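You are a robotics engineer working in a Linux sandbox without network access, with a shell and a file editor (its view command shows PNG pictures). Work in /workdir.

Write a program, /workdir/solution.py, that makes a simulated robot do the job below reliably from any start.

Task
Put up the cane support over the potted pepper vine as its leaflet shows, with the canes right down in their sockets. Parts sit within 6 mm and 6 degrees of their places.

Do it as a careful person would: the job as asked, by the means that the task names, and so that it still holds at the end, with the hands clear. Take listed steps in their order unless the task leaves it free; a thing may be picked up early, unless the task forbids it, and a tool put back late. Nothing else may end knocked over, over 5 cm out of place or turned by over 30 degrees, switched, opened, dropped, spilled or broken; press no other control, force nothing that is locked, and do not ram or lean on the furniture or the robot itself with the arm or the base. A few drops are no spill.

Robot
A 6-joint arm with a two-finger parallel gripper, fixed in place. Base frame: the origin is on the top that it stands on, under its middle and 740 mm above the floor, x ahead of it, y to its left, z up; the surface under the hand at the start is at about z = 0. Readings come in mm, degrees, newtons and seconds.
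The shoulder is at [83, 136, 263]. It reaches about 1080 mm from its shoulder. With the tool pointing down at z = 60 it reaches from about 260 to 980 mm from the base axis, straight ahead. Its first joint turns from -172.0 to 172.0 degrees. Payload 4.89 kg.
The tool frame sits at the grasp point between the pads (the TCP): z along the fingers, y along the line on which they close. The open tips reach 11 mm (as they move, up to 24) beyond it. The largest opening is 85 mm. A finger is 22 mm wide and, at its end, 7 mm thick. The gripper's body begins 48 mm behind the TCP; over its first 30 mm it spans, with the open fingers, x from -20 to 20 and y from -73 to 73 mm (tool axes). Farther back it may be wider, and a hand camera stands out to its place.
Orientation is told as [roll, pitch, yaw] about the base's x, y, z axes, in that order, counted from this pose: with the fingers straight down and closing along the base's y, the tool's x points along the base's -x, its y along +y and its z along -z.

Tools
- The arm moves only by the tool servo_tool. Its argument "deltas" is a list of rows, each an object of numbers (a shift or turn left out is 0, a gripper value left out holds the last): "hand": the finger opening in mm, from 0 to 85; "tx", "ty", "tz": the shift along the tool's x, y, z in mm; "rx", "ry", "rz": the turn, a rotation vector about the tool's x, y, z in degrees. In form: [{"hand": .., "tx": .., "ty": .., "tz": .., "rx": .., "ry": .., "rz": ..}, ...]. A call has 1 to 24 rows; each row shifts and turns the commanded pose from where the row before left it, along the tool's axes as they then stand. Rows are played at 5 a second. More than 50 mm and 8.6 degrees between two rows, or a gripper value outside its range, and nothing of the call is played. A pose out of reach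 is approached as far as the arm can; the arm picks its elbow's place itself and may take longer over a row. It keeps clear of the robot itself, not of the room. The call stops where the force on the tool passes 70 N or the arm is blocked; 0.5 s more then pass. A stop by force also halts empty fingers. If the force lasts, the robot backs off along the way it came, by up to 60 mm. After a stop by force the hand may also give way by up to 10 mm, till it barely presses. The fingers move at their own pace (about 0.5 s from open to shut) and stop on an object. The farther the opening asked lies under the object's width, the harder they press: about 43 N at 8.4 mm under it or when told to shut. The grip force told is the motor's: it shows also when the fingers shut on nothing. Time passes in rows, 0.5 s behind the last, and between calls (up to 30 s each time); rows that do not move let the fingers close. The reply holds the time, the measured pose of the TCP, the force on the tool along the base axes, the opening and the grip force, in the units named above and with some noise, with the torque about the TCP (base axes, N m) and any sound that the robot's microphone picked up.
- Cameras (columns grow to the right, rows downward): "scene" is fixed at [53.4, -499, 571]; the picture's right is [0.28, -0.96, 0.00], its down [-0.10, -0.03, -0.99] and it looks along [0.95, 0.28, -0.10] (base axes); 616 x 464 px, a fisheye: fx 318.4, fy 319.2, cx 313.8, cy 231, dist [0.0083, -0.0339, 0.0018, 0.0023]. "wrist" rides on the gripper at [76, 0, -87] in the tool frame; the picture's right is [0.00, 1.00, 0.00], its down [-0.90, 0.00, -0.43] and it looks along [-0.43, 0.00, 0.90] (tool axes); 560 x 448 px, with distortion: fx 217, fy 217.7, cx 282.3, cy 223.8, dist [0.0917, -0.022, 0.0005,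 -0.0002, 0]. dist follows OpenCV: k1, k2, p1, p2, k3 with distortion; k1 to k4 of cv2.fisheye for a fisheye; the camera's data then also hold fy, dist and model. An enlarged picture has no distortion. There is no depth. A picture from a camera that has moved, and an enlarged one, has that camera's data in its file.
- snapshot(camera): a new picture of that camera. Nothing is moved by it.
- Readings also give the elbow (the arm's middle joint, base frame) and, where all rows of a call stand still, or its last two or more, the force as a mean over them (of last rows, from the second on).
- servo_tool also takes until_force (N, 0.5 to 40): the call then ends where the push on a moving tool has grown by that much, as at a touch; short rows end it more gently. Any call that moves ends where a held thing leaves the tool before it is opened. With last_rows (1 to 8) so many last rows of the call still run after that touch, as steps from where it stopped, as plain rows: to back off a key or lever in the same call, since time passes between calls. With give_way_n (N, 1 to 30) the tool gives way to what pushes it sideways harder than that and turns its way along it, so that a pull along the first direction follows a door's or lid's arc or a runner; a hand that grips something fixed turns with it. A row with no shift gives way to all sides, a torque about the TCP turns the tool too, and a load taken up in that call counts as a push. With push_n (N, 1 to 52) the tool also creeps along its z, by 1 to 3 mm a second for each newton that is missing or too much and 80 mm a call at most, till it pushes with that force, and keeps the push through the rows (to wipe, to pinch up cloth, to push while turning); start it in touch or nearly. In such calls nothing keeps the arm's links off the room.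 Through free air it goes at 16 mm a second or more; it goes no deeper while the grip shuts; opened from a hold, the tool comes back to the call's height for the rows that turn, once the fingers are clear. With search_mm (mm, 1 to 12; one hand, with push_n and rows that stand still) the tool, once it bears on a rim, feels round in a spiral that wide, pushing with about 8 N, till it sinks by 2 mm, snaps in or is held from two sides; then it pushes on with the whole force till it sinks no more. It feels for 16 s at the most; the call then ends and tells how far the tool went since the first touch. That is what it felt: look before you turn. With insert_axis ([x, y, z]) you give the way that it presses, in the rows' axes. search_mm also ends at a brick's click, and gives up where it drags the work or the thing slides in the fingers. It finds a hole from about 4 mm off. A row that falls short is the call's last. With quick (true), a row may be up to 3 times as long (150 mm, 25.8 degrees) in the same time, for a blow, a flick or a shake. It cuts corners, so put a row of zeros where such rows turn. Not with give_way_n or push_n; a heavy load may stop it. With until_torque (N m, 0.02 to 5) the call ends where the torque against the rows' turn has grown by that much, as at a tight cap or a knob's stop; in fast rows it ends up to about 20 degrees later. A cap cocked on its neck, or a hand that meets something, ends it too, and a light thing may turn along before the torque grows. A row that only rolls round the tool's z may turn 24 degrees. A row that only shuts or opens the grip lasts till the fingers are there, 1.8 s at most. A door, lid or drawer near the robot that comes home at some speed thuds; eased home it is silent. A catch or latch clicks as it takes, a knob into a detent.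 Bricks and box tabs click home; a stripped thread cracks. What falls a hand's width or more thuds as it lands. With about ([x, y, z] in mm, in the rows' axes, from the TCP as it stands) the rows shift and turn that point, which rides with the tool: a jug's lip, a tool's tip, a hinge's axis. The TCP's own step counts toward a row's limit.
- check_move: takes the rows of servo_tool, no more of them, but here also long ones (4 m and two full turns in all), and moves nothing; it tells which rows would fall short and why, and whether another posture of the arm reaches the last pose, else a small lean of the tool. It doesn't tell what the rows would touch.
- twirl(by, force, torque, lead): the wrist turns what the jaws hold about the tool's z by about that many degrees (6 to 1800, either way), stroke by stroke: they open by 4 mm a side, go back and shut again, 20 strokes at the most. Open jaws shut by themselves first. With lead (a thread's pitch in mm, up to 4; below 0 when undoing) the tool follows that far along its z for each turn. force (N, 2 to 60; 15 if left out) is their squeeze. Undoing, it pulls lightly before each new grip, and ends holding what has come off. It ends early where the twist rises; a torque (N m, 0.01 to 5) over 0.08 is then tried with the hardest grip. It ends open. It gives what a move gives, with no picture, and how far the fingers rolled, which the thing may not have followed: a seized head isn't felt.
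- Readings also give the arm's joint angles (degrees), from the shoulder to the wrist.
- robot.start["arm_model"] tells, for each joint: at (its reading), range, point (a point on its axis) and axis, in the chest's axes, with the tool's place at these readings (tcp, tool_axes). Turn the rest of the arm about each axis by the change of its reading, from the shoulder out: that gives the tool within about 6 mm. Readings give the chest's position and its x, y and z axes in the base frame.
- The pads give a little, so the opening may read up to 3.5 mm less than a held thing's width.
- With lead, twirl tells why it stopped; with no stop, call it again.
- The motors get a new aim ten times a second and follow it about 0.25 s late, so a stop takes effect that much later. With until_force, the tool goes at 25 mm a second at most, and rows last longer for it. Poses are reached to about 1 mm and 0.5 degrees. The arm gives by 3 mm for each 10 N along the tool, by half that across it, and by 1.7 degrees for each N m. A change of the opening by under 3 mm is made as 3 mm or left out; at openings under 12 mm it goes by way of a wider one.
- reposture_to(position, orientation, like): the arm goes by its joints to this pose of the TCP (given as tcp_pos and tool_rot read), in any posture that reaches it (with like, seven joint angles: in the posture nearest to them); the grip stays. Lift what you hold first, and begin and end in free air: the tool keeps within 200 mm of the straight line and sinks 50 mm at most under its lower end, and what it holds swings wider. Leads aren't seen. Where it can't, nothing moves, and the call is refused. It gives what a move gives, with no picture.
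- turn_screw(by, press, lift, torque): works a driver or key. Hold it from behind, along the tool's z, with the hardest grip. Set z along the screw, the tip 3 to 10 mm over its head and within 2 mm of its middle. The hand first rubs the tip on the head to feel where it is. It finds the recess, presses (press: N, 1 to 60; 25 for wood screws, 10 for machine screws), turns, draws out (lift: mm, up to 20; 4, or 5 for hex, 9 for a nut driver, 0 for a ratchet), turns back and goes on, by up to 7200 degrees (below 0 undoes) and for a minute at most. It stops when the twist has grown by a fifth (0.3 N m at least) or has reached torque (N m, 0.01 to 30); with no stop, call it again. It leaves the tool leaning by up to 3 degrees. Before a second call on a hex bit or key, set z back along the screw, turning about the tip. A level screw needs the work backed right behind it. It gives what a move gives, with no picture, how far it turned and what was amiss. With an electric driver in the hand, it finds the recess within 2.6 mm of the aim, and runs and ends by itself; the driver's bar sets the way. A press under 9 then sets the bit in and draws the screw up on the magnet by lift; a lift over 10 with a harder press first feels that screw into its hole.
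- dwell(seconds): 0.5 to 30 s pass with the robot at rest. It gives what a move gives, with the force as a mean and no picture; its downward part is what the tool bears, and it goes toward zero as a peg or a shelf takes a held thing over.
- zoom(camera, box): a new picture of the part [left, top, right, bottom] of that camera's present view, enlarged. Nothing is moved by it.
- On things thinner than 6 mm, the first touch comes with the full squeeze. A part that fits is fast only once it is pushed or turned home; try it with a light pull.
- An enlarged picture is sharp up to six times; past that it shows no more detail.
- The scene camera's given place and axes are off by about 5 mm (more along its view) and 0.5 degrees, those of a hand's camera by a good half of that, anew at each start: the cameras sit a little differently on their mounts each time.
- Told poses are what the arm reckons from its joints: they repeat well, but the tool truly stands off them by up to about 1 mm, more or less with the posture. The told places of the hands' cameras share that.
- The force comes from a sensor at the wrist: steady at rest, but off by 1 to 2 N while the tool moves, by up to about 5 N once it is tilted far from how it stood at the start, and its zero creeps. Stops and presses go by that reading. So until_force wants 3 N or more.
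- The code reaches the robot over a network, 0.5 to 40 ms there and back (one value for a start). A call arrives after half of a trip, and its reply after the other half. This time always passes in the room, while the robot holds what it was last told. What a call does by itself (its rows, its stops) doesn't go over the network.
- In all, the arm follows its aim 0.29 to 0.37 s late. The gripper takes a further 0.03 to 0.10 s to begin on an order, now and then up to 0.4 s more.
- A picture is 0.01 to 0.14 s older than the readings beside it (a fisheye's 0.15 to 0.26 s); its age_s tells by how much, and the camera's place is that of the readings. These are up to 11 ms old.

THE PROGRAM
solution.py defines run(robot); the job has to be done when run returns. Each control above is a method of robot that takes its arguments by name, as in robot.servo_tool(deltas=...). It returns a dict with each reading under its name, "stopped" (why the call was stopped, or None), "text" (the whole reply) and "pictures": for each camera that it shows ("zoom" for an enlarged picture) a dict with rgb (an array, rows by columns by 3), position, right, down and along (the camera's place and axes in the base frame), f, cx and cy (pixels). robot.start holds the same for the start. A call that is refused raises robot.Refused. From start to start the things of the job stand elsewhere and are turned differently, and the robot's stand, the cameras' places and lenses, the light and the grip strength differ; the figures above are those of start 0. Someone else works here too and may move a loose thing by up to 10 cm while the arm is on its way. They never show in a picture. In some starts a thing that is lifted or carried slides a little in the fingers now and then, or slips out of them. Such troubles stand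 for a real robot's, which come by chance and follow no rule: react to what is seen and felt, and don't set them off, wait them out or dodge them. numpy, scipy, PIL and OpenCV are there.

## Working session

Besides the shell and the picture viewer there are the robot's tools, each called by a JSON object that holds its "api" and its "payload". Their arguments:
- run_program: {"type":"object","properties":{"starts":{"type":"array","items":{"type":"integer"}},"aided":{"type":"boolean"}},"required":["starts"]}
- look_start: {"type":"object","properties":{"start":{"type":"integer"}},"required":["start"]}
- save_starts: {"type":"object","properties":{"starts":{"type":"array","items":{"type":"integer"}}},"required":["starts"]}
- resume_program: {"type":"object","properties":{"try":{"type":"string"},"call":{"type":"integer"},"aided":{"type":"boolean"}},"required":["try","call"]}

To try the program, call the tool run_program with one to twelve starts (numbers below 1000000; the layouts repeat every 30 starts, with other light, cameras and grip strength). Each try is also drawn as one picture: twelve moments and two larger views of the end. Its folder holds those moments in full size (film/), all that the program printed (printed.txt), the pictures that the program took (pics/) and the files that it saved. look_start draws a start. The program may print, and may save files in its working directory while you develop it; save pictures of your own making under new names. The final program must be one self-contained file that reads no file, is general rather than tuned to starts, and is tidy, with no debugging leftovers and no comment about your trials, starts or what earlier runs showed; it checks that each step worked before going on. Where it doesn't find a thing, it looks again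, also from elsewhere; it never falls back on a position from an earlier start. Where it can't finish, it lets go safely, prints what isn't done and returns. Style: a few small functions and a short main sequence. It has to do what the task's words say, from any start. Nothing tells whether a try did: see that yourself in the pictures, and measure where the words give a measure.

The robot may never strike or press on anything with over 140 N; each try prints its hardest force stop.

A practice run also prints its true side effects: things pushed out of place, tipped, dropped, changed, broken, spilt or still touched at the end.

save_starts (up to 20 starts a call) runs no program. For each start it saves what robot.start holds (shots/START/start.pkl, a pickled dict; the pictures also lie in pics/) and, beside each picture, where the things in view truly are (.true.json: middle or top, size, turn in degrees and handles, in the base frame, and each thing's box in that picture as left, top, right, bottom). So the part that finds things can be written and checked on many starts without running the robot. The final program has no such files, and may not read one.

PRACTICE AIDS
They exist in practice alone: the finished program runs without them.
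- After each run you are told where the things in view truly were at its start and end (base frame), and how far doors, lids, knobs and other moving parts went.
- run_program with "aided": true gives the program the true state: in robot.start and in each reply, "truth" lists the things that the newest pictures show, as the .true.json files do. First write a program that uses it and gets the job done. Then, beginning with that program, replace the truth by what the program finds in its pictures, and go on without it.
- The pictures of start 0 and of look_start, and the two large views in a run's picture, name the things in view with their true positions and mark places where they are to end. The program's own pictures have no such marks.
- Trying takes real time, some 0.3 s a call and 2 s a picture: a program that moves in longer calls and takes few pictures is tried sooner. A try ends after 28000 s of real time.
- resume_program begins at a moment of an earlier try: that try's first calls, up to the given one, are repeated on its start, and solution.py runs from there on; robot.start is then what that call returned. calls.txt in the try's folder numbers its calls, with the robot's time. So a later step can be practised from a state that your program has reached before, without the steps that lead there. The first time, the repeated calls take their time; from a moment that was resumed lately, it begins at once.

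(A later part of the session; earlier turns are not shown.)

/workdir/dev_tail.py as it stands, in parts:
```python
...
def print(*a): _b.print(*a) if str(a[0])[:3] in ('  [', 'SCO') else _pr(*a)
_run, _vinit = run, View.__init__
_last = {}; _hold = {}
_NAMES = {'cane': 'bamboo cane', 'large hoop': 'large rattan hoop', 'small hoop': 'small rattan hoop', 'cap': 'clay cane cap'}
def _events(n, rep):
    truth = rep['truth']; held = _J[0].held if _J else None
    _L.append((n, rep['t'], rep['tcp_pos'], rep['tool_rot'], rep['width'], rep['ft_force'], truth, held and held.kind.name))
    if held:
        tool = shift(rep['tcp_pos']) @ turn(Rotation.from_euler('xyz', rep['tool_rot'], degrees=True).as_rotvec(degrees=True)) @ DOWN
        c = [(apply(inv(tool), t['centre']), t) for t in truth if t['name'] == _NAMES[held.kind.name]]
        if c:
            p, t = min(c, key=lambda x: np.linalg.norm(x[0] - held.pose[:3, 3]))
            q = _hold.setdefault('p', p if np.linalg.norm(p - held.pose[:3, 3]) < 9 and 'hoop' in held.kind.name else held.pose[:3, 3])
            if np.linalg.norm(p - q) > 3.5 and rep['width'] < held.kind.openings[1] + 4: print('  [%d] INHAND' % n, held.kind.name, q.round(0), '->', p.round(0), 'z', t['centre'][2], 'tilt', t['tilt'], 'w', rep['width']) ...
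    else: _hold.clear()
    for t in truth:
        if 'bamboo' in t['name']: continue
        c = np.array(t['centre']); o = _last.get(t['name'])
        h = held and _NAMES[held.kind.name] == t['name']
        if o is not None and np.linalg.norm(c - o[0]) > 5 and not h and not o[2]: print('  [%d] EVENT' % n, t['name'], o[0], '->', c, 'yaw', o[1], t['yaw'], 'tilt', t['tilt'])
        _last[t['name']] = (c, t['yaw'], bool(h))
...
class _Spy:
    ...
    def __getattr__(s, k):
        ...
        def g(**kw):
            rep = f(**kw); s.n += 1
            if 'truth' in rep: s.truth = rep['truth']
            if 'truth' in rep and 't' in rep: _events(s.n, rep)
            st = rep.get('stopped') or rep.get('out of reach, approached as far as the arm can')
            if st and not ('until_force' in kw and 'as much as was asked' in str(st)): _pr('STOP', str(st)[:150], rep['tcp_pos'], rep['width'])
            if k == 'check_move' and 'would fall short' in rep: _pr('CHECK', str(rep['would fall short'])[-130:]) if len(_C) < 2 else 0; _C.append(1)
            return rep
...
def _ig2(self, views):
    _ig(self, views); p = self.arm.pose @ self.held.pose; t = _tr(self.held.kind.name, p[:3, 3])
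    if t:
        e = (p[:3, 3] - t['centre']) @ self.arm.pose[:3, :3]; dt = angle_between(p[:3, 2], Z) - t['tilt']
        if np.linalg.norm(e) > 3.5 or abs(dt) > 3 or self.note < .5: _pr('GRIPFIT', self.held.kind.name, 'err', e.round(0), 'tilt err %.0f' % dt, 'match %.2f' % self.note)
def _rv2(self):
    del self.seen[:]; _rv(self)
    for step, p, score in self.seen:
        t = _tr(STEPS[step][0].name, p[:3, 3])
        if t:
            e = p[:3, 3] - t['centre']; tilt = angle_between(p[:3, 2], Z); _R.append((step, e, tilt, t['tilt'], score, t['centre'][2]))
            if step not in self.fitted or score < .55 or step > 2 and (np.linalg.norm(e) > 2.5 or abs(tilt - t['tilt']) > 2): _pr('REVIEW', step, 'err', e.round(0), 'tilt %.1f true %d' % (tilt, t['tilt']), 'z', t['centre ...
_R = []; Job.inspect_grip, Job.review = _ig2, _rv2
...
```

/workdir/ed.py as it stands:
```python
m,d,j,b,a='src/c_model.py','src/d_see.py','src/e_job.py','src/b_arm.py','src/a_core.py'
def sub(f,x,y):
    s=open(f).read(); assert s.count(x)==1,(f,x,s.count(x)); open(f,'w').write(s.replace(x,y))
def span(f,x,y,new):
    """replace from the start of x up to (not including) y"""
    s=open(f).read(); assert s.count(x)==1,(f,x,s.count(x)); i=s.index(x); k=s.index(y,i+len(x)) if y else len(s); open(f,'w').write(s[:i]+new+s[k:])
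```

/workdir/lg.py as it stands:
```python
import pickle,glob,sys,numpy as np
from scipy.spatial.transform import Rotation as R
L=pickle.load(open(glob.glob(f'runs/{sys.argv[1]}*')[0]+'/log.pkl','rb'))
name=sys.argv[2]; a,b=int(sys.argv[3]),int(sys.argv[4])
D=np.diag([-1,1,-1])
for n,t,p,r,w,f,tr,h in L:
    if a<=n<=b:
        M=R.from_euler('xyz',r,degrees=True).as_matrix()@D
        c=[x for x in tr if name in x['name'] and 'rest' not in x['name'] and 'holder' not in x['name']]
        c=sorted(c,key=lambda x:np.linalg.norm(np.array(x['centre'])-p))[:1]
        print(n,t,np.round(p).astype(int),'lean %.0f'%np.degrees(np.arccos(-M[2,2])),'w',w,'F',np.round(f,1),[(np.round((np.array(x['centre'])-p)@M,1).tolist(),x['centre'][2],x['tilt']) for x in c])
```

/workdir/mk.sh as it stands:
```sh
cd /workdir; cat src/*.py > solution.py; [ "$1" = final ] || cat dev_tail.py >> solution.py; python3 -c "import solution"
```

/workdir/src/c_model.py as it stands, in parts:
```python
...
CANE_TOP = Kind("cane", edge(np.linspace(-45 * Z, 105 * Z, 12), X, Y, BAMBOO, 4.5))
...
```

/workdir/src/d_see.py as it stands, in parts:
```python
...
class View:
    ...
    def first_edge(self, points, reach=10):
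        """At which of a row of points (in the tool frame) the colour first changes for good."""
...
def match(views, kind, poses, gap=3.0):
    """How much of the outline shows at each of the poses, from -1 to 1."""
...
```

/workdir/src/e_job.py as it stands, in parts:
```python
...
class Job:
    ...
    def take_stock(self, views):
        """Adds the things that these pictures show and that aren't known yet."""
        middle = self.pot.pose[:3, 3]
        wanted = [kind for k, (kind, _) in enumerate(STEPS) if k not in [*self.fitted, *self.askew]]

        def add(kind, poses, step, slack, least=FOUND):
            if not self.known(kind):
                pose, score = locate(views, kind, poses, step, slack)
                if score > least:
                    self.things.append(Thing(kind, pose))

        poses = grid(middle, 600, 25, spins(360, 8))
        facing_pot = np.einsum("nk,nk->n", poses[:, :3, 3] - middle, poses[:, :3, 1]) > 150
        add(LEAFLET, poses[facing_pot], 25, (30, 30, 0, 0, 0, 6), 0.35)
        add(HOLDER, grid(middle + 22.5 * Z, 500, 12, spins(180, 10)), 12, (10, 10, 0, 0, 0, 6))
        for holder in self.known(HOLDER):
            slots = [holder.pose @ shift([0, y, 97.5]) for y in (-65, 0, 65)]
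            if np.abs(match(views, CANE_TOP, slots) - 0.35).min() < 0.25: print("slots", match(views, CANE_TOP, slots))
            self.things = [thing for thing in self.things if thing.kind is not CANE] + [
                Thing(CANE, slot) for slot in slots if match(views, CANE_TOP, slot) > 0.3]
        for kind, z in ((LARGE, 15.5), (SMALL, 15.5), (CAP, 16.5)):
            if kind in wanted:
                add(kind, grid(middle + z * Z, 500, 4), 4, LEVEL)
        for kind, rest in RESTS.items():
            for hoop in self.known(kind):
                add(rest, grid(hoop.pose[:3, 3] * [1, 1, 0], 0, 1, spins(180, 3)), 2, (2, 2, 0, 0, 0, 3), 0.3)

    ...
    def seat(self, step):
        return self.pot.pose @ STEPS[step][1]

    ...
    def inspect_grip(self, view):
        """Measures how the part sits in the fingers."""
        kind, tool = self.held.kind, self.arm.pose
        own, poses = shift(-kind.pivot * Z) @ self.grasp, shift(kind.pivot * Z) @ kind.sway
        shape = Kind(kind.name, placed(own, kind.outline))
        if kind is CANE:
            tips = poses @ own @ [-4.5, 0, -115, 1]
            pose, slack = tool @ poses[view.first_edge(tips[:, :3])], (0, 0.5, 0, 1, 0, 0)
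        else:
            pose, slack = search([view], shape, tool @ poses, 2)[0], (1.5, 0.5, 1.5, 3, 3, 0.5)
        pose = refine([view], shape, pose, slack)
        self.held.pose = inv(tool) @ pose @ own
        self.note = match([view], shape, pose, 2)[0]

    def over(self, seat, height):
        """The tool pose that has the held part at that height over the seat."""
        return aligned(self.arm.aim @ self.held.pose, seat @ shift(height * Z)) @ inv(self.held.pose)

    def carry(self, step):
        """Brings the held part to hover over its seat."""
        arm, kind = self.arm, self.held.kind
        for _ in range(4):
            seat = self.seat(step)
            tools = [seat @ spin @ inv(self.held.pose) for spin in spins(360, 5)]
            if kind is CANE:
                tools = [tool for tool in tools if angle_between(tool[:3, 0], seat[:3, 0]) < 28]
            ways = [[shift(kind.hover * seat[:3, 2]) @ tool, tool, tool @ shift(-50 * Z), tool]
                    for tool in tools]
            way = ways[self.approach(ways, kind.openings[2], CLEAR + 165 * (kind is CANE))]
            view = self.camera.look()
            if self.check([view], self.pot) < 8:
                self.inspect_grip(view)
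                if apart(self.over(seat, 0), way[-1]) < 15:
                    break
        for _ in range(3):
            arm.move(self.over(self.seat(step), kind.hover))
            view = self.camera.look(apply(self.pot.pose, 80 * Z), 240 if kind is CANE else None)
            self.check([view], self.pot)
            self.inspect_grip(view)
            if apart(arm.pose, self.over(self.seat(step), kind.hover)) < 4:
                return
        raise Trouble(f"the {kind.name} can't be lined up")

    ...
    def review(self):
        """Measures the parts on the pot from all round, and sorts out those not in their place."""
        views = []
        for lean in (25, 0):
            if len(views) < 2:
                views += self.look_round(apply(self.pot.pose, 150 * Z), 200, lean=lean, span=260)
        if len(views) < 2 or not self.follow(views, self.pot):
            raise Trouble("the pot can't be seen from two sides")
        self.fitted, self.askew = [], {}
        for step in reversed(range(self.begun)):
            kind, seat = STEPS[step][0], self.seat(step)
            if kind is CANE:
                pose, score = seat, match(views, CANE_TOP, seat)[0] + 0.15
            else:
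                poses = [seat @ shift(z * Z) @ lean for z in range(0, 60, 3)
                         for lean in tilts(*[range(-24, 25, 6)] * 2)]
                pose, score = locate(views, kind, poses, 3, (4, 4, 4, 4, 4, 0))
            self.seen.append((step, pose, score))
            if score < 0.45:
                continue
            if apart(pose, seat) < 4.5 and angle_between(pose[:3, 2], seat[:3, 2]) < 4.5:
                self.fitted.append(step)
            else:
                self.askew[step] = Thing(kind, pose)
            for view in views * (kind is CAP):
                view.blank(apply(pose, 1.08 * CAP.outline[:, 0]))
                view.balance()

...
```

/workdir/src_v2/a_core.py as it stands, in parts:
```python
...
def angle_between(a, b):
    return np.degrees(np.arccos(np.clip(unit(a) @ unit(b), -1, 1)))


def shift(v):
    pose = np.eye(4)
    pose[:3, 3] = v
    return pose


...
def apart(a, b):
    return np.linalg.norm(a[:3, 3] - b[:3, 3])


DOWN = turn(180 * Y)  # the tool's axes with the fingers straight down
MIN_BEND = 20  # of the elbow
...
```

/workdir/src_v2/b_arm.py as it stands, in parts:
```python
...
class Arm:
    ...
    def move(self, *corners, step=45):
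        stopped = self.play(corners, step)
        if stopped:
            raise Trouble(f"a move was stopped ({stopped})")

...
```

```bash
cd /workdir && python3 - <<'E'
from ed import *
sub(j,'''            tips = poses @ own @ [-4.5, 0, -115, 1]
            pose, slack = tool @ poses[view.first_edge(tips[:, :3])], (0, 0.5, 0, 1, 0, 0)
''','''            tip = view.first_edge((poses @ own @ [-4.5, 0, -115, 1])[:, :3])
            pose = tool @ (shift(kind.pivot * Z) if tip is None else poses[tip])
            slack = (0, 0.5, 0, 1, 0, 0)
''')
sub(a,'''DOWN = turn''','''def astray(a, b):
    """The greater of the distance between two poses and the angle between their z axes."""
    return max(apart(a, b), angle_between(a[:3, 2], b[:3, 2]))


DOWN = turn''')
sub(j,"if apart(self.over(seat, 0), way[-1]) < 15:","if astray(self.over(seat, 0), way[-1]) < 15:")
sub(j,"if apart(arm.pose, self.over(self.seat(step), kind.hover)) < 4:","if astray(arm.pose, self.over(self.seat(step), kind.hover)) < 4:")
sub(j,"if apart(pose, seat) < 4.5 and angle_between(pose[:3, 2], seat[:3, 2]) < 4.5:","if astray(pose, seat) < 4.5:")
E
sh mk.sh
```

```text
(no output)
```

{"api": "run_program", "payload": {"starts": [200,201,202,203,204,205], "aided": true}}

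```text
start 200: the program ran to its end; ended at 418 s after 289 calls; force stops 0; side effects: none; picture: runs/038_start200/film.png
truly, at the start (base frame, mm): pepper vine pot middle [372.0, -321.0, 84.0], turned -172.0 degrees; bamboo cane middle [698.0, -220.0, 120.0], turned -179.0 degrees; bamboo cane middle [699.0, -285.0, 120.0], turned -179.0 degrees; bamboo cane middle [701.0, -350.0, 120.0], turned -179.0 degrees; large rattan hoop middle [167.0, -369.0, 16.0], turned 175.0 degrees; small rattan hoop middle [585.0, -344.0, 16.0], turned 178.0 degrees; clay cane cap middle [521.0, -147.0, 17.0], turned 32.0 degrees; large hoop rest middle [167.0, -369.0, 6.0], turned 175.0 degrees; small hoop rest middle [585.0, -344.0, 6.0], turned 178.0 degrees; cane holder middle [700.0, -285.0, 23.0], turned -179.0 degrees
truly, at the end (base frame, mm): pepper vine pot middle [372.0, -321.0, 84.0], turned -172.0 degrees; bamboo cane middle [377.0, -357.0, 142.0], turned 58.0 degrees; bamboo cane middle [401.0, -298.0, 142.0], turned -23.0 degrees; bamboo cane middle [338.0, -307.0, 142.0], turned 77.0 degrees; large rattan hoop middle [372.0, -321.0, 131.0], turned -162.0 degrees; small rattan hoop middle [372.0, -321.0, 189.0], turned -163.0 degrees; clay cane cap middle [372.0, -321.0, 244.0], turned 1.0 degrees
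  [29] slots [1.  0.9 0.5]
  [289] The cane support is up.
SCORE 6 ['large  r0 z131 t1', 'small  r0 z189 t2']

start 201: the program ran to its end; ended at 489 s after 342 calls; force stops 0; side effects: none; picture: runs/038_start201/film.png
truly, at the start (base frame, mm): pepper vine pot middle [324.0, -482.0, 84.0], turned -93.0 degrees; bamboo cane middle [322.0, -162.0, 120.0], turned -91.0 degrees; bamboo cane middle [387.0, -163.0, 120.0], turned -91.0 degrees; bamboo cane middle [452.0, -165.0, 120.0], turned -91.0 degrees; large rattan hoop middle [306.0, -667.0, 16.0], turned -93.0 degrees; small rattan hoop middle [543.0, -443.0, 16.0], turned -113.0 degrees; clay cane cap middle [156.0, -362.0, 17.0], turned 162.0 degrees
truly, at the end (base frame, mm): pepper vine pot middle [324.0, -482.0, 84.0], turned -93.0 degrees; bamboo cane middle [307.0, -449.0, 142.0], turned -160.0 degrees; bamboo cane middle [304.0, -513.0, 142.0], turned 179.0 degrees; bamboo cane middle [361.0, -485.0, 142.0], turned -122.0 degrees; large rattan hoop middle [324.0, -482.0, 130.0], turned -32.0 degrees; small rattan hoop middle [324.0, -482.0, 187.0], turned -160.0 degrees; clay cane cap middle [325.0, -483.0, 244.0], turned -175.0 degrees
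  [179] INHAND large hoop [-1. 44. 37.] -> [ 1. 45. 34.] z 135.0 tilt 5 w 8.7
  [214] GRIPFIT small hoop err [-0. -0.  1.] tilt err 1 match 0.48
  [217] GRIPFIT small hoop err [3. 2. 1.] tilt err 3 match 0.60
  [220] GRIPFIT small hoop err [3. 2. 1.] tilt err -6 match 0.55
  [238] REVIEW 3 err [ 0. -0.  1.] tilt 5.1 true 5 z 129.0 match 0.65
  [238] Trouble: the large hoop isn't seen in its place.
  [265] REVIEW 3 err [-0. -0.  0.] tilt 5.3 true 5 z 129.0 match 0.67
  [342] The cane support is up.
SCORE 6 ['large  r0 z130 t0', 'small  r0 z187 t1']

start 202: the program ran to its end; ended at 500 s after 340 calls; force stops 0; side effects: none; picture: runs/038_start202/film.png
truly, at the start (base frame, mm): pepper vine pot middle [368.0, -337.0, 84.0], turned -175.0 degrees; bamboo cane middle [583.0, -144.0, 120.0], turned -128.0 degrees; bamboo cane middle [635.0, -184.0, 120.0], turned -128.0 degrees; bamboo cane middle [686.0, -224.0, 120.0], turned -128.0 degrees; large rattan hoop middle [184.0, -396.0, 16.0], turned 175.0 degrees; small rattan hoop middle [577.0, -413.0, 16.0], turned -157.0 degrees; clay cane cap middle [688.0, -338.0, 17.0], turned 104.0 degrees; cane holder middle [635.0, -184.0, 23.0], turned -128.0 degrees; small hoop rest middle [577.0, -413.0, 6.0], turned -157.0 degrees
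truly, at the end (base frame, mm): pepper vine pot middle [368.0, -337.0, 84.0], turned -175.0 degrees; bamboo cane middle [398.0, -316.0, 142.0], turned -1.0 degrees; bamboo cane middle [335.0, -321.0, 142.0], turned 118.0 degrees; bamboo cane middle [371.0, -374.0, 142.0], turned 114.0 degrees; large rattan hoop middle [368.0, -337.0, 131.0], turned -172.0 degrees; small rattan hoop middle [368.0, -337.0, 189.0], turned 170.0 degrees; clay cane cap middle [368.0, -337.0, 244.0], turned 69.0 degrees
  [29] slots [0.5 1.  1. ]
  [263] EVENT clay cane cap [ 688. -338.   17.] -> [ 735. -307.   17.] yaw 104.0 99.0 tilt 0
  [264] EVENT clay cane cap [ 735. -307.   17.] -> [ 740. -303.   17.] yaw 99.0 100.0 tilt 0
  [266] cap moved [52.6 34.7  0. ]
  [268] Trouble: the fingers missed the cap.
  [297] REVIEW 5 err [-374.  -32.  233.] tilt 25.8 true 0 z 17.0 match 0.09
  [340] The cane support is up.
SCORE 6 ['large  r0 z131 t1', 'small  r0 z189 t2']

start 203: the program ran to its end; ended at 425 s after 289 calls; force stops 0; side effects: none; picture: runs/038_start203/film.png
truly, at the start (base frame, mm): pepper vine pot middle [373.0, -192.0, 84.0], turned -177.0 degrees; bamboo cane middle [664.0, -205.0, 120.0], turned -145.0 degrees; bamboo cane middle [702.0, -258.0, 120.0], turned -145.0 degrees; bamboo cane middle [739.0, -311.0, 120.0], turned -145.0 degrees; large rattan hoop middle [200.0, -252.0, 16.0], turned -178.0 degrees; small rattan hoop middle [540.0, -380.0, 16.0], turned 178.0 degrees; clay cane cap middle [542.0, -62.0, 17.0], turned 97.0 degrees
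truly, at the end (base frame, mm): pepper vine pot middle [373.0, -192.0, 84.0], turned -177.0 degrees; bamboo cane middle [404.0, -171.0, 142.0], turned 2.0 degrees; bamboo cane middle [340.0, -176.0, 142.0], turned 102.0 degrees; bamboo cane middle [375.0, -229.0, 142.0], turned 100.0 degrees; large rattan hoop middle [373.0, -192.0, 131.0], turned -160.0 degrees; small rattan hoop middle [373.0, -192.0, 189.0], turned 151.0 degrees; clay cane cap middle [374.0, -193.0, 244.0], turned 92.0 degrees
  [30] slots [0.5 0.5 1. ]
  [93] GRIPFIT cane err [ 4. -1. -1.] tilt err 1 match 0.85
  [289] The cane support is up.
SCORE 6 ['large  r0 z131 t2', 'small  r0 z189 t1']

start 204: the program ran to its end; ended at 402 s after 275 calls; force stops 0; side effects: none; picture: runs/038_start204/film.png
truly, at the start (base frame, mm): pepper vine pot middle [337.0, -482.0, 84.0], turned -100.0 degrees; bamboo cane middle [289.0, -224.0, 120.0], turned -90.0 degrees; bamboo cane middle [354.0, -224.0, 120.0], turned -90.0 degrees; bamboo cane middle [419.0, -224.0, 120.0], turned -90.0 degrees; large rattan hoop middle [354.0, -690.0, 16.0], turned -117.0 degrees; small rattan hoop middle [387.0, -310.0, 16.0], turned -90.0 degrees; clay cane cap middle [504.0, -423.0, 17.0], turned 16.0 degrees; small hoop rest middle [387.0, -310.0, 6.0], turned -90.0 degrees; cane holder middle [354.0, -223.0, 23.0], turned -90.0 degrees; pepper vine support leaflet middle [580.0, -734.0, 133.0], turned -89.0 degrees; large hoop rest middle [354.0, -690.0, 6.0], turned -117.0 degrees
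truly, at the end (base frame, mm): pepper vine pot middle [337.0, -482.0, 84.0], turned -100.0 degrees; bamboo cane middle [313.0, -510.0, 142.0], turned -161.0 degrees; bamboo cane middle [325.0, -447.0, 142.0], turned -151.0 degrees; bamboo cane middle [373.0, -488.0, 142.0], turned -113.0 degrees; large rattan hoop middle [337.0, -481.0, 130.0], turned -51.0 degrees; small rattan hoop middle [337.0, -482.0, 189.0], turned -101.0 degrees; clay cane cap middle [336.0, -483.0, 244.0], turned -3.0 degrees
  [178] INHAND large hoop [-0. 44. 36.] -> [ 0. 42. 40.] z 130.0 tilt 2 w 8.4
  [275] The cane support is up.
SCORE 6 ['large  r1 z130 t2', 'small  r0 z189 t0']

start 205: the program ran to its end; ended at 519 s after 356 calls; force stops 0; side effects: none; picture: runs/038_start205/film.png
truly, at the start (base frame, mm): pepper vine pot middle [416.0, -361.0, 84.0], turned 180.0 degrees; bamboo cane middle [690.0, -315.0, 120.0], turned 173.0 degrees; bamboo cane middle [682.0, -379.0, 120.0], turned 173.0 degrees; bamboo cane middle [674.0, -444.0, 120.0], turned 173.0 degrees; large rattan hoop middle [228.0, -289.0, 16.0], turned -156.0 degrees; small rattan hoop middle [575.0, -477.0, 16.0], turned -178.0 degrees; clay cane cap middle [470.0, -524.0, 17.0], turned -142.0 degrees; large hoop rest middle [228.0, -289.0, 6.0], turned -156.0 degrees; small hoop rest middle [575.0, -477.0, 6.0], turned -178.0 degrees
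truly, at the end (base frame, mm): pepper vine pot middle [416.0, -361.0, 84.0], turned 180.0 degrees; bamboo cane middle [415.0, -397.0, 142.0], turned 51.0 degrees; bamboo cane middle [448.0, -342.0, 142.0], turned -26.0 degrees; bamboo cane middle [384.0, -342.0, 142.0], turned 72.0 degrees; large rattan hoop middle [416.0, -361.0, 131.0], turned 151.0 degrees; small rattan hoop middle [416.0, -360.0, 189.0], turned -47.0 degrees; clay cane cap middle [415.0, -362.0, 244.0], turned -128.0 degrees; pepper vine support leaflet middle [163.0, -585.0, 133.0], turned -179.0 degrees
  [97] INHAND cane [  0.  -0. 105.] -> [  4.   0. 106.] z 142.0 tilt 12 w 8.6
  [217] INHAND small hoop [ 0. 32. 30.] -> [ -5. -62. 217.] z 21.0 tilt 168 w 0.0
  [217] STOP stopped in row 4: the held thing left the tool; the commanded pose is now the measured one [612.9, -493.7, 244.7] 0.0
  [217] Trouble: a move was stopped (stopped in row 4: the held thing left the tool; the commanded pose is now the measured one).
  [218] INHAND small hoop [ -5. -62. 217.] -> [ -4. -65. 220.] z 16.0 tilt 180 w 0.0
  [245] REVIEW 4 err [-173.  121.  174.] tilt 27.7 true 180 z 16.0 match 0.14
  [264] GRIPFIT small hoop err [ 0. -0.  1.] tilt err -177 match 0.98
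  [267] GRIPFIT small hoop err [0. 0. 1.] tilt err -180 match 0.98
  [286] REVIEW 4 err [-0. -0.  0.] tilt 0.8 true 179 z 189.0 match 0.83
  [327] REVIEW 4 err [-0. -0. -0.] tilt 0.1 true 179 z 189.0 match 0.88
  [327] REVIEW 3 err [ 0.  1. -0.] tilt 4.8 true 3 z 131.0 match 0.66
  [327] Trouble: the large hoop isn't seen in its place.
  [355] REVIEW 4 err [-0. -0. -0.] tilt 0.3 true 179 z 189.0 match 0.87
  [356] The cane support is up.
SCORE 5 ['large  r0 z131 t3', 'small  r1 z189 t179']
```

```bash
cd /workdir && python3 - <<'E'
from ed import *
sub(j,'''            if np.abs(match(views, CANE_TOP, slots) - 0.35).min() < 0.25: print("slots", match(views, CANE_TOP, slots))
''','')
t='dev_tail.py'
sub(t,'''            if 'truth' in rep: s.truth = rep['truth']
''','''            if 'truth' in rep:
                s.truth = rep['truth']
                for t in s.truth:
                    if 'cap' not in t['name'] and t['tilt'] > 90: t['tilt'] = 180 - t['tilt']
''')
sub(t,"if step not in self.fitted or score < .55 or step > 2 and","if step not in self.fitted and score > .3 or .3 < score < .55 or score > .3 and step > 2 and")
sub(t,"if np.linalg.norm(e) > 3.5 or abs(dt) > 3 or self.note < .5:","if np.linalg.norm(e) > 4.5 or abs(dt) > 3 or self.note < .4:")
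sub(t,"if np.linalg.norm(p - q) > 3.5 and","if np.linalg.norm(p - q) > 4.5 and")
sub(t,"str(st)[:150]","str(st)[:70]")
sub(b,'f"a move was stopped ({stopped})"','''f"a move was {stopped.split(';')[0]}"''')
E
sh mk.sh; grep -n "out of reach" -r runs/0*/calls.txt runs/0*/printed.txt | head -3
```

```text
runs/030_start151/printed.txt:18:out of reach, approached as far as the arm can: row 15 (row 15: the arm would meet the robot's body; short by 13.0 mm and 7.0 degrees)
runs/030_start151/printed.txt:21:chest axes: [[1.0, 0.0, 0.0], [0.0, 1.0, 0.0], [0.0, 0.0, 1.0]] None ['stopped', 'text', 't', 'tcp_pos', 'tool_rot', 'ft_force', 'wrist_torque', 'width', 'grip_force', 'joint angles', 'elbow', 'out of reach, approached as far as the arm can', "joints allow a turn about the tool's z of", 'chest position', 'chest axes', 'truth', 'pictures']
```

```bash
cd /workdir && python3 - <<'E'
from ed import *
sub(b,'''f"a move was {stopped.split(';')[0]}"''','''f"a move fell short ({stopped.split(';')[0]})"''')
E
sh mk.sh
```

```text
(no output)
```

{"api": "run_program", "payload": {"starts": [206,207,208,209,210,211,212,213,214,215,216,217], "aided": true}}

```text
start 206: the program ran to its end; ended at 546 s after 383 calls; force stops 0; side effects: none; picture: runs/039_start206/film.png
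truly, at the start (base frame, mm): pepper vine pot middle [416.0, -360.0, 84.0], turned 178.0 degrees; bamboo cane middle [677.0, -318.0, 120.0], turned -150.0 degrees; bamboo cane middle [710.0, -374.0, 120.0], turned -150.0 degrees; bamboo cane middle [742.0, -430.0, 120.0], turned -150.0 degrees; large rattan hoop middle [235.0, -269.0, 16.0], turned 164.0 degrees; small rattan hoop middle [460.0, -545.0, 16.0], turned 156.0 degrees; clay cane cap middle [610.0, -212.0, 17.0], turned 159.0 degrees
truly, at the end (base frame, mm): pepper vine pot middle [416.0, -360.0, 84.0], turned 178.0 degrees; bamboo cane middle [448.0, -343.0, 142.0], turned -120.0 degrees; bamboo cane middle [385.0, -341.0, 142.0], turned 94.0 degrees; bamboo cane middle [414.0, -397.0, 142.0], turned 96.0 degrees; large rattan hoop middle [416.0, -360.0, 130.0], turned 111.0 degrees; small rattan hoop middle [416.0, -360.0, 187.0], turned 116.0 degrees; clay cane cap middle [416.0, -361.0, 244.0], turned 127.0 degrees
  [236] REVIEW 3 err [-0. -0.  1.] tilt 3.5 true 6 z 132.0 match 0.73
  [277] REVIEW 3 err [-1. -0.  0.] tilt 5.4 true 6 z 130.0 match 0.67
  [277] Trouble: the large hoop isn't seen in its place.
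  [305] REVIEW 3 err [-0. -0.  0.] tilt 4.9 true 6 z 130.0 match 0.65
  [383] The cane support is up.
SCORE 6 ['large  r0 z130 t0', 'small  r0 z187 t2']

start 207: the program ran to its end; ended at 720 s after 438 calls; force stops 0; side effects: none; picture: runs/039_start207/film.png
truly, at the start (base frame, mm): pepper vine pot middle [475.0, -241.0, 84.0], turned 176.0 degrees; bamboo cane middle [755.0, -171.0, 120.0], turned -174.0 degrees; bamboo cane middle [762.0, -235.0, 120.0], turned -174.0 degrees; bamboo cane middle [768.0, -300.0, 120.0], turned -174.0 degrees; large rattan hoop middle [276.0, -270.0, 16.0], turned -173.0 degrees; small rattan hoop middle [639.0, -304.0, 16.0], turned -167.0 degrees; clay cane cap middle [630.0, -83.0, 17.0], turned -21.0 degrees
truly, at the end (base frame, mm): pepper vine pot middle [475.0, -241.0, 84.0], turned 176.0 degrees; bamboo cane middle [444.0, -220.0, 142.0], turned 68.0 degrees; bamboo cane middle [508.0, -225.0, 142.0], turned 154.0 degrees; bamboo cane middle [472.0, -278.0, 142.0], turned 61.0 degrees; large rattan hoop middle [220.0, -310.0, 11.0], turned -177.0 degrees; small rattan hoop middle [639.0, -304.0, 16.0], turned -167.0 degrees; clay cane cap middle [630.0, -83.0, 17.0], turned -21.0 degrees; pepper vine support leaflet middle [200.0, -487.0, 133.0], turned 180.0 degrees
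  [177] INHAND large hoop [  0. -43.  37.] -> [  8.  96. 190.] z 11.0 tilt 8 w 0.0
  [177] STOP stopped in row 4: the held thing left the tool; the commanded pose is  [228.6, -295.9, 223.6] 0.0
  [177] Trouble: a move fell short (stopped in row 4: the held thing left the tool).
  [215] Trouble: the large hoop isn't where it was.
  [252] Trouble: the large hoop isn't where it was.
  [289] Trouble: the large hoop isn't where it was.
  [326] Trouble: the large hoop isn't where it was.
  [363] Trouble: the large hoop isn't where it was.
  [400] Trouble: the large hoop isn't where it was.
  [437] Trouble: the large hoop isn't where it was.
  [438] Not in place: large hoop, small hoop, cap.
SCORE 3 ['large  r264 z11 t8', 'small  r176 z16 t0', 'clay c r221 z17 t0']

start 208: the program ran to its end; ended at 511 s after 352 calls; force stops 0; side effects: none; picture: runs/039_start208/film.png
truly, at the start (base frame, mm): pepper vine pot middle [420.0, -352.0, 84.0], turned -169.0 degrees; bamboo cane middle [706.0, -163.0, 120.0], turned 166.0 degrees; bamboo cane middle [690.0, -226.0, 120.0], turned 166.0 degrees; bamboo cane middle [674.0, -289.0, 120.0], turned 166.0 degrees; large rattan hoop middle [228.0, -281.0, 16.0], turned -173.0 degrees; small rattan hoop middle [601.0, -431.0, 16.0], turned -180.0 degrees; clay cane cap middle [698.0, -455.0, 17.0], turned 40.0 degrees; pepper vine support leaflet middle [192.0, -580.0, 133.0], turned 178.0 degrees; large hoop rest middle [228.0, -281.0, 6.0], turned -173.0 degrees
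truly, at the end (base frame, mm): pepper vine pot middle [420.0, -352.0, 84.0], turned -169.0 degrees; bamboo cane middle [426.0, -389.0, 142.0], turned 41.0 degrees; bamboo cane middle [385.0, -341.0, 142.0], turned 64.0 degrees; bamboo cane middle [448.0, -328.0, 142.0], turned -23.0 degrees; large rattan hoop middle [420.0, -352.0, 130.0], turned 152.0 degrees; small rattan hoop middle [420.0, -352.0, 189.0], turned 130.0 degrees; clay cane cap middle [420.0, -353.0, 244.0], turned 23.0 degrees
  [200] REVIEW 3 err [0. 0. 1.] tilt 6.7 true 7 z 132.0 match 0.70
  [200] Trouble: the large hoop isn't seen in its place.
  [228] REVIEW 3 err [0. 0. 1.] tilt 6.4 true 7 z 132.0 match 0.71
  [273] EVENT clay cane cap [ 698. -455.   17.] -> [ 729. -499.   17.] yaw 40.0 43.0 tilt 0
  [274] EVENT clay cane cap [ 729. -499.   17.] -> [ 745. -521.   17.] yaw 43.0 42.0 tilt 0
  [310] cap moved [ 47.5 -65.8   0. ]
  [352] The cane support is up.
SCORE 6 ['large  r0 z130 t1', 'small  r0 z189 t1']

start 209: the program ran to its end; ended at 518 s after 349 calls; force stops 0; side effects: none; picture: runs/039_start209/film.png
truly, at the start (base frame, mm): pepper vine pot middle [469.0, -266.0, 84.0], turned 175.0 degrees; bamboo cane middle [762.0, -188.0, 120.0], turned -150.0 degrees; bamboo cane middle [794.0, -244.0, 120.0], turned -150.0 degrees; bamboo cane middle [827.0, -301.0, 120.0], turned -150.0 degrees; large rattan hoop middle [266.0, -316.0, 16.0], turned -149.0 degrees; small rattan hoop middle [554.0, -440.0, 16.0], turned 178.0 degrees; clay cane cap middle [585.0, -55.0, 17.0], turned 48.0 degrees; pepper vine support leaflet middle [228.0, -530.0, 133.0], turned -177.0 degrees; large hoop rest middle [266.0, -316.0, 6.0], turned -149.0 degrees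; small hoop rest middle [554.0, -440.0, 6.0], turned 178.0 degrees
truly, at the end (base frame, mm): pepper vine pot middle [469.0, -266.0, 84.0], turned 175.0 degrees; bamboo cane middle [502.0, -250.0, 142.0], turned -26.0 degrees; bamboo cane middle [439.0, -245.0, 142.0], turned 89.0 degrees; bamboo cane middle [465.0, -303.0, 142.0], turned 73.0 degrees; large rattan hoop middle [469.0, -266.0, 130.0], turned -33.0 degrees; small rattan hoop middle [469.0, -266.0, 188.0], turned 143.0 degrees; clay cane cap middle [469.0, -267.0, 244.0], turned 18.0 degrees
  [183] INHAND large hoop [  1. -44.  36.] -> [  1. -45.  31.] z 136.0 tilt 7 w 8.8
  [200] REVIEW 3 err [-1.  0. -0.] tilt 7.7 true 8 z 132.0 match 0.72
  [200] Trouble: the large hoop isn't seen in its place.
  [229] REVIEW 3 err [-1.  0. -0.] tilt 7.6 true 8 z 132.0 match 0.71
  [349] The cane support is up.
SCORE 6 ['large  r0 z130 t1', 'small  r0 z188 t3']

start 210: the program ran to its end; ended at 400 s after 277 calls; force stops 0; side effects: none; picture: runs/039_start210/film.png
truly, at the start (base frame, mm): pepper vine pot middle [468.0, -354.0, 84.0], turned -180.0 degrees; bamboo cane middle [741.0, -224.0, 120.0], turned -171.0 degrees; bamboo cane middle [751.0, -288.0, 120.0], turned -171.0 degrees; bamboo cane middle [762.0, -352.0, 120.0], turned -171.0 degrees; large rattan hoop middle [288.0, -385.0, 16.0], turned -151.0 degrees; small rattan hoop middle [643.0, -416.0, 16.0], turned 174.0 degrees; clay cane cap middle [572.0, -207.0, 17.0], turned -38.0 degrees; small hoop rest middle [643.0, -416.0, 6.0], turned 174.0 degrees; cane holder middle [752.0, -288.0, 23.0], turned -171.0 degrees
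truly, at the end (base frame, mm): pepper vine pot middle [468.0, -354.0, 84.0], turned -180.0 degrees; bamboo cane middle [468.0, -391.0, 142.0], turned 75.0 degrees; bamboo cane middle [500.0, -335.0, 142.0], turned -22.0 degrees; bamboo cane middle [436.0, -336.0, 142.0], turned 97.0 degrees; large rattan hoop middle [468.0, -354.0, 130.0], turned -152.0 degrees; small rattan hoop middle [468.0, -354.0, 189.0], turned 143.0 degrees; clay cane cap middle [468.0, -355.0, 244.0], turned -57.0 degrees
  [277] The cane support is up.
SCORE 6 ['large  r0 z130 t1', 'small  r0 z189 t1']

start 211: the program ran to its end; ended at 414 s after 289 calls; force stops 0; side effects: none; picture: runs/039_start211/film.png
truly, at the start (base frame, mm): pepper vine pot middle [329.0, -287.0, 84.0], turned -179.0 degrees; bamboo cane middle [609.0, -123.0, 120.0], turned 178.0 degrees; bamboo cane middle [607.0, -188.0, 120.0], turned 178.0 degrees; bamboo cane middle [604.0, -253.0, 120.0], turned 178.0 degrees; large rattan hoop middle [148.0, -274.0, 16.0], turned -151.0 degrees; small rattan hoop middle [354.0, -478.0, 16.0], turned 151.0 degrees; clay cane cap middle [378.0, -74.0, 17.0], turned -138.0 degrees; small hoop rest middle [354.0, -478.0, 6.0], turned 151.0 degrees; cane holder middle [607.0, -188.0, 23.0], turned 178.0 degrees; large hoop rest middle [148.0, -274.0, 6.0], turned -151.0 degrees; pepper vine support leaflet middle [50.0, -530.0, 133.0], turned 177.0 degrees
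truly, at the end (base frame, mm): pepper vine pot middle [329.0, -287.0, 84.0], turned -179.0 degrees; bamboo cane middle [330.0, -324.0, 142.0], turned 50.0 degrees; bamboo cane middle [297.0, -269.0, 142.0], turned 71.0 degrees; bamboo cane middle [360.0, -268.0, 142.0], turned -30.0 degrees; large rattan hoop middle [329.0, -287.0, 131.0], turned -76.0 degrees; small rattan hoop middle [329.0, -287.0, 189.0], turned 130.0 degrees; clay cane cap middle [329.0, -287.0, 244.0], turned -167.0 degrees
  [289] The cane support is up.
SCORE 6 ['large  r0 z131 t2', 'small  r0 z189 t1']

start 212: the program ran to its end; ended at 1189 s after 774 calls; force stops 0; side effects: none; picture: runs/039_start212/film.png
truly, at the start (base frame, mm): pepper vine pot middle [419.0, -311.0, 84.0], turned 174.0 degrees; bamboo cane middle [631.0, -119.0, 120.0], turned -132.0 degrees; bamboo cane middle [679.0, -163.0, 120.0], turned -132.0 degrees; bamboo cane middle [727.0, -207.0, 120.0], turned -132.0 degrees; large rattan hoop middle [215.0, -312.0, 16.0], turned 165.0 degrees; small rattan hoop middle [496.0, -478.0, 16.0], turned -155.0 degrees; clay cane cap middle [514.0, -129.0, 17.0], turned 73.0 degrees; cane holder middle [679.0, -163.0, 23.0], turned -132.0 degrees
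truly, at the end (base frame, mm): pepper vine pot middle [419.0, -311.0, 84.0], turned 174.0 degrees; bamboo cane middle [453.0, -295.0, 142.0], turned -10.0 degrees; bamboo cane middle [389.0, -289.0, 142.0], turned 94.0 degrees; bamboo cane middle [415.0, -348.0, 142.0], turned 90.0 degrees; large rattan hoop middle [190.0, -299.0, 15.0], turned -89.0 degrees; small rattan hoop middle [496.0, -478.0, 16.0], turned -155.0 degrees; clay cane cap middle [514.0, -129.0, 17.0], turned 73.0 degrees; pepper vine support leaflet middle [153.0, -528.0, 133.0], turned 179.0 degrees
  [176] INHAND large hoop [  0. -44.  37.] -> [ -0. -32.  55.] z 54.0 tilt 24 w 7.9
  [178] INHAND large hoop [ -0. -32.  55.] -> [ -9.  48. 241.] z 56.0 tilt 56 w 0.0
  [178] STOP stopped in row 6: the held thing left the tool; the commanded pose is  [247.7, -355.7, 296.2] 0.0
  [178] Trouble: a move fell short (stopped in row 6: the held thing left the tool).
  [179] INHAND large hoop [ -9.  48. 241.] -> [-10.  36. 290.] z 15.0 tilt 14 w 0.0
  [263] Trouble: the large hoop isn't where it was.
  [348] Trouble: the large hoop isn't where it was.
  [433] Trouble: the large hoop isn't where it was.
  [518] Trouble: the large hoop isn't where it was.
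  [603] Trouble: the large hoop isn't where it was.
  [688] Trouble: the large hoop isn't where it was.
  [773] Trouble: the large hoop isn't where it was.
  [774] Not in place: large hoop, small hoop, cap.
SCORE 3 ['large  r229 z15 t14', 'small  r184 z16 t0', 'clay c r205 z17 t0']

start 213: the program ran to its end; ended at 410 s after 282 calls; force stops 0; side effects: none; picture: runs/039_start213/film.png
truly, at the start (base frame, mm): pepper vine pot middle [417.0, -353.0, 84.0], turned -178.0 degrees; bamboo cane middle [716.0, -322.0, 120.0], turned -174.0 degrees; bamboo cane middle [723.0, -387.0, 120.0], turned -174.0 degrees; bamboo cane middle [730.0, -452.0, 120.0], turned -174.0 degrees; large rattan hoop middle [220.0, -395.0, 16.0], turned -176.0 degrees; small rattan hoop middle [574.0, -462.0, 16.0], turned 168.0 degrees; clay cane cap middle [611.0, -262.0, 17.0], turned 6.0 degrees
truly, at the end (base frame, mm): pepper vine pot middle [417.0, -353.0, 84.0], turned -178.0 degrees; bamboo cane middle [448.0, -333.0, 142.0], turned -21.0 degrees; bamboo cane middle [384.0, -335.0, 142.0], turned 91.0 degrees; bamboo cane middle [418.0, -389.0, 142.0], turned 80.0 degrees; large rattan hoop middle [417.0, -353.0, 131.0], turned -167.0 degrees; small rattan hoop middle [417.0, -353.0, 189.0], turned 111.0 degrees; clay cane cap middle [417.0, -353.0, 244.0], turned -21.0 degrees
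  [282] The cane support is up.
SCORE 6 ['large  r0 z131 t2', 'small  r0 z189 t1']

start 214: the program ran to its end; ended at 419 s after 277 calls; force stops 0; side effects: none; picture: runs/039_start214/film.png
truly, at the start (base frame, mm): pepper vine pot middle [464.0, -341.0, 84.0], turned -178.0 degrees; bamboo cane middle [759.0, -246.0, 120.0], turned 173.0 degrees; bamboo cane middle [751.0, -310.0, 120.0], turned 173.0 degrees; bamboo cane middle [743.0, -375.0, 120.0], turned 173.0 degrees; large rattan hoop middle [282.0, -320.0, 16.0], turned -177.0 degrees; small rattan hoop middle [578.0, -516.0, 16.0], turned -157.0 degrees; clay cane cap middle [570.0, -118.0, 17.0], turned 168.0 degrees; large hoop rest middle [282.0, -320.0, 6.0], turned -177.0 degrees; cane holder middle [751.0, -310.0, 23.0], turned 173.0 degrees
truly, at the end (base frame, mm): pepper vine pot middle [464.0, -341.0, 84.0], turned -178.0 degrees; bamboo cane middle [465.0, -378.0, 142.0], turned 53.0 degrees; bamboo cane middle [431.0, -324.0, 142.0], turned 73.0 degrees; bamboo cane middle [495.0, -322.0, 142.0], turned -32.0 degrees; large rattan hoop middle [464.0, -341.0, 131.0], turned -161.0 degrees; small rattan hoop middle [464.0, -341.0, 189.0], turned 153.0 degrees; clay cane cap middle [464.0, -341.0, 244.0], turned 141.0 degrees; pepper vine support leaflet middle [230.0, -572.0, 133.0], turned -180.0 degrees
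  [277] The cane support is up.
SCORE 6 ['large  r0 z131 t2', 'small  r0 z189 t1']

start 215: the program ran to its end; ended at 414 s after 291 calls; force stops 0; side effects: none; picture: runs/039_start215/film.png
truly, at the start (base frame, mm): pepper vine pot middle [461.0, -251.0, 84.0], turned 177.0 degrees; bamboo cane middle [728.0, -228.0, 120.0], turned -155.0 degrees; bamboo cane middle [755.0, -287.0, 120.0], turned -155.0 degrees; bamboo cane middle [783.0, -346.0, 120.0], turned -155.0 degrees; large rattan hoop middle [264.0, -286.0, 16.0], turned 178.0 degrees; small rattan hoop middle [615.0, -377.0, 16.0], turned -179.0 degrees; clay cane cap middle [626.0, -175.0, 17.0], turned -150.0 degrees; pepper vine support leaflet middle [219.0, -526.0, 133.0], turned 177.0 degrees; large hoop rest middle [264.0, -286.0, 6.0], turned 178.0 degrees
truly, at the end (base frame, mm): pepper vine pot middle [461.0, -251.0, 84.0], turned 177.0 degrees; bamboo cane middle [493.0, -234.0, 142.0], turned -27.0 degrees; bamboo cane middle [430.0, -231.0, 142.0], turned 85.0 degrees; bamboo cane middle [459.0, -288.0, 142.0], turned 75.0 degrees; large rattan hoop middle [461.0, -251.0, 131.0], turned -82.0 degrees; small rattan hoop middle [461.0, -251.0, 189.0], turned 146.0 degrees; clay cane cap middle [461.0, -251.0, 244.0], turned -129.0 degrees
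  [222] GRIPFIT small hoop err [-1.  1. -3.] tilt err 8 match 0.77
  [291] The cane support is up.
SCORE 6 ['large  r0 z131 t2', 'small  r0 z189 t2']

start 216: the program ran to its end; ended at 427 s after 289 calls; force stops 0; side effects: none; picture: runs/039_start216/film.png
truly, at the start (base frame, mm): pepper vine pot middle [507.0, -165.0, 84.0], turned -49.0 degrees; bamboo cane middle [246.0, 21.0, 120.0], turned -63.0 degrees; bamboo cane middle [304.0, 50.0, 120.0], turned -63.0 degrees; bamboo cane middle [362.0, 80.0, 120.0], turned -63.0 degrees; large rattan hoop middle [628.0, -357.0, 16.0], turned -77.0 degrees; small rattan hoop middle [598.0, 20.0, 16.0], turned -76.0 degrees; clay cane cap middle [300.0, -241.0, 17.0], turned 162.0 degrees; small hoop rest middle [598.0, 20.0, 6.0], turned -76.0 degrees; pepper vine support leaflet middle [912.0, -246.0, 133.0], turned -47.0 degrees; cane holder middle [304.0, 50.0, 23.0], turned -63.0 degrees; large hoop rest middle [628.0, -357.0, 6.0], turned -77.0 degrees
truly, at the end (base frame, mm): pepper vine pot middle [507.0, -165.0, 84.0], turned -49.0 degrees; bamboo cane middle [513.0, -202.0, 142.0], turned -163.0 degrees; bamboo cane middle [472.0, -153.0, 142.0], turned -117.0 degrees; bamboo cane middle [534.0, -141.0, 142.0], turned 124.0 degrees; large rattan hoop middle [507.0, -166.0, 131.0], turned -21.0 degrees; small rattan hoop middle [507.0, -165.0, 189.0], turned 123.0 degrees; clay cane cap middle [507.0, -165.0, 244.0], turned -163.0 degrees
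  [289] The cane support is up.
SCORE 6 ['large  r1 z131 t2', 'small  r0 z189 t1']

start 217: the program ran to its end; ended at 408 s after 278 calls; force stops 0; side effects: none; picture: runs/039_start217/film.png
truly, at the start (base frame, mm): pepper vine pot middle [591.0, -101.0, 84.0], turned -49.0 degrees; bamboo cane middle [322.0, -35.0, 120.0], turned -30.0 degrees; bamboo cane middle [354.0, 21.0, 120.0], turned -30.0 degrees; bamboo cane middle [387.0, 77.0, 120.0], turned -30.0 degrees; large rattan hoop middle [688.0, -298.0, 16.0], turned -43.0 degrees; small rattan hoop middle [544.0, 80.0, 16.0], turned -63.0 degrees; clay cane cap middle [432.0, -185.0, 17.0], turned -55.0 degrees; large hoop rest middle [688.0, -298.0, 6.0], turned -43.0 degrees
truly, at the end (base frame, mm): pepper vine pot middle [591.0, -101.0, 84.0], turned -49.0 degrees; bamboo cane middle [599.0, -137.0, 142.0], turned -134.0 degrees; bamboo cane middle [619.0, -77.0, 142.0], turned 142.0 degrees; bamboo cane middle [556.0, -89.0, 142.0], turned -159.0 degrees; large rattan hoop middle [592.0, -101.0, 130.0], turned 6.0 degrees; small rattan hoop middle [591.0, -101.0, 189.0], turned -180.0 degrees; clay cane cap middle [592.0, -101.0, 244.0], turned -39.0 degrees
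  [278] The cane support is up.
SCORE 6 ['large  r1 z130 t1', 'small  r0 z189 t1']
```

```bash
cd /workdir && python3 lg.py 039_start207 large 170 178; echo; python3 lg.py 039_start212 large 170 179; echo; python3 lg.py 038_start205 small 210 218; echo; python3 lg.py 039_start209 large 170 185
```

```text
170 246.3 [ 228 -297   32] lean 23 w 19.6 F [-1.   1.6  0.3] [([1.2, -44.3, 36.7], 16.0, 0)]
171 247.3 [ 228 -297   32] lean 23 w 19.6 F [-1.2  1.5  0.3] [([1.2, -44.2, 36.8], 16.0, 0)]
173 248.4 [ 228 -297   33] lean 23 w 8.8 F [-0.9  1.6  0.6] [([0.7, -43.3, 36.6], 16.0, 0)]
174 249.4 [ 228 -297   33] lean 23 w 8.8 F [-1.   1.4  0.7] [([0.7, -43.3, 36.6], 16.0, 0)]
175 250.8 [ 228 -296   92] lean 23 w 8.8 F [-0.1  1.3  0.2] [([0.5, -43.0, 37.3], 75.0, 0)]
177 253.1 [ 229 -296  224] lean 23 w 0.0 F [-1.3  1.9  0.2] [([7.5, 96.1, 190.2], 11.0, 8)]
178 254.1 [ 228 -296  224] lean 23 w 0.0 F [-1.2  1.2  0.5] [([7.4, 96.3, 190.3], 11.0, 8)]

170 255.8 [ 258 -368   69] lean 23 w 18.7 F [ 0.3 -1.2 -0.4] [([-0.4, -44.6, 76.2], 16.0, 0)]
171 258.4 [ 248 -355   32] lean 23 w 18.7 F [ 0.6 -1.5 -0.5] [([0.2, -43.9, 36.1], 16.0, 0)]
172 259.4 [ 248 -355   32] lean 23 w 18.7 F [ 0.7 -1.2 -0.6] [([0.1, -43.8, 36.1], 16.0, 0)]
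174 260.6 [ 248 -355   32] lean 23 w 8.6 F [ 1.1 -1.5 -0.7] [([-0.4, -43.0, 36.0], 16.0, 1)]
175 261.6 [ 248 -355   32] lean 23 w 8.6 F [ 0.8 -1.3 -0.5] [([-0.4, -43.0, 36.1], 16.0, 1)]
176 263.2 [ 248 -355   92] lean 23 w 7.9 F [ 0.4 -1.4 -0.9] [([-0.3, -31.5, 55.0], 54.0, 24)]
178 265.9 [ 248 -356  296] lean 23 w 0.0 F [ 0.5 -1.1 -0.6] [([-8.8, 48.1, 240.5], 56.0, 56)]
179 266.9 [ 248 -356  296] lean 23 w 0.0 F [ 0.6 -1.2 -0.8] [([-10.4, 36.1, 290.1], 15.0, 14)]

210 319.9 [ 613 -492   32] lean 23 w 18.7 F [-0.3  1.2 -0.3] [([0.4, 31.5, 31.2], 16.0, 0)]
211 320.9 [ 613 -492   32] lean 23 w 18.7 F [-0.3  1.4 -0.2] [([0.4, 31.5, 31.2], 16.0, 0)]
213 322.1 [ 613 -492   32] lean 23 w 9.7 F [-0.6  1.1  1.4] [([-0.6, 31.5, 29.6], 17.0, 3)]
214 323.1 [ 613 -492   32] lean 23 w 9.7 F [-0.5  1.   0.9] [([-0.5, 31.4, 29.6], 17.0, 3)]
215 324.6 [ 613 -493   92] lean 23 w 9.7 F [ 0.   1.1 -0.5] [([0.1, 31.9, 29.5], 77.0, 3)]
217 326.3 [ 613 -494  245] lean 23 w 0.0 F [ 0.5  1.6 -0.2] [([-4.5, -61.9, 216.6], 21.0, 168)]
218 327.4 [ 613 -494  244] lean 23 w 0.0 F [ 0.6  1.9 -0.4] [([-4.5, -65.1, 220.4], 16.0, 180)]

171 259.1 [ 219 -342   32] lean 23 w 8.8 F [1.  0.7 0.8] [([1.6, -43.4, 36.4], 16.0, 0)]
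172 260.1 [ 219 -342   32] lean 23 w 8.8 F [1.4 0.6 0.4] [([1.6, -43.4, 36.4], 16.0, 0)]
173 261.8 [ 219 -342   92] lean 23 w 8.8 F [1.6 0.7 0.2] [([1.4, -43.7, 36.1], 76.0, 0)]
175 268.2 [ 514 -295  339] lean 23 w 8.8 F [-0.6  0.1  0.3] [([1.1, -42.9, 35.9], 323.0, 1)]
176 269.2 [ 514 -295  339] lean 23 w 8.8 F [-0.5  0.1  0.1] [([-0.1, -43.3, 36.0], 323.0, 1)]
178 270.3 [ 513 -296  296] lean 24 w 8.8 F [-0.6  0.6  0.5] [([-0.2, -42.8, 36.8], 279.0, 1)]
179 271.4 [ 513 -296  296] lean 23 w 8.8 F [-0.7  0.4  0.3] [([-0.0, -43.3, 35.9], 280.0, 1)]
181 272.5 [ 514 -298  296] lean 23 w 8.8 F [-0.4  0.6 -0.1] [([0.6, -42.6, 36.0], 280.0, 1)]
182 278.0 [ 515 -298  202] lean 23 w 8.8 F [-0.3  0.5  0.2] [([0.2, -42.7, 36.0], 185.0, 1)]
183 281.5 [ 515 -298  147] lean 23 w 8.8 F [-2.2  1.4  1.1] [([0.5, -44.7, 31.1], 136.0, 7)]
184 282.6 [ 516 -300  147] lean 23 w 17.1 F [-0.2  0.4  0.3] [([1.2, -45.8, 35.7], 132.0, 8)]
185 284.1 [ 532 -310  192] lean 23 w 17.1 F [-0.6  0.5  0. ] [([1.0, -45.6, 84.9], 132.0, 8)]
```

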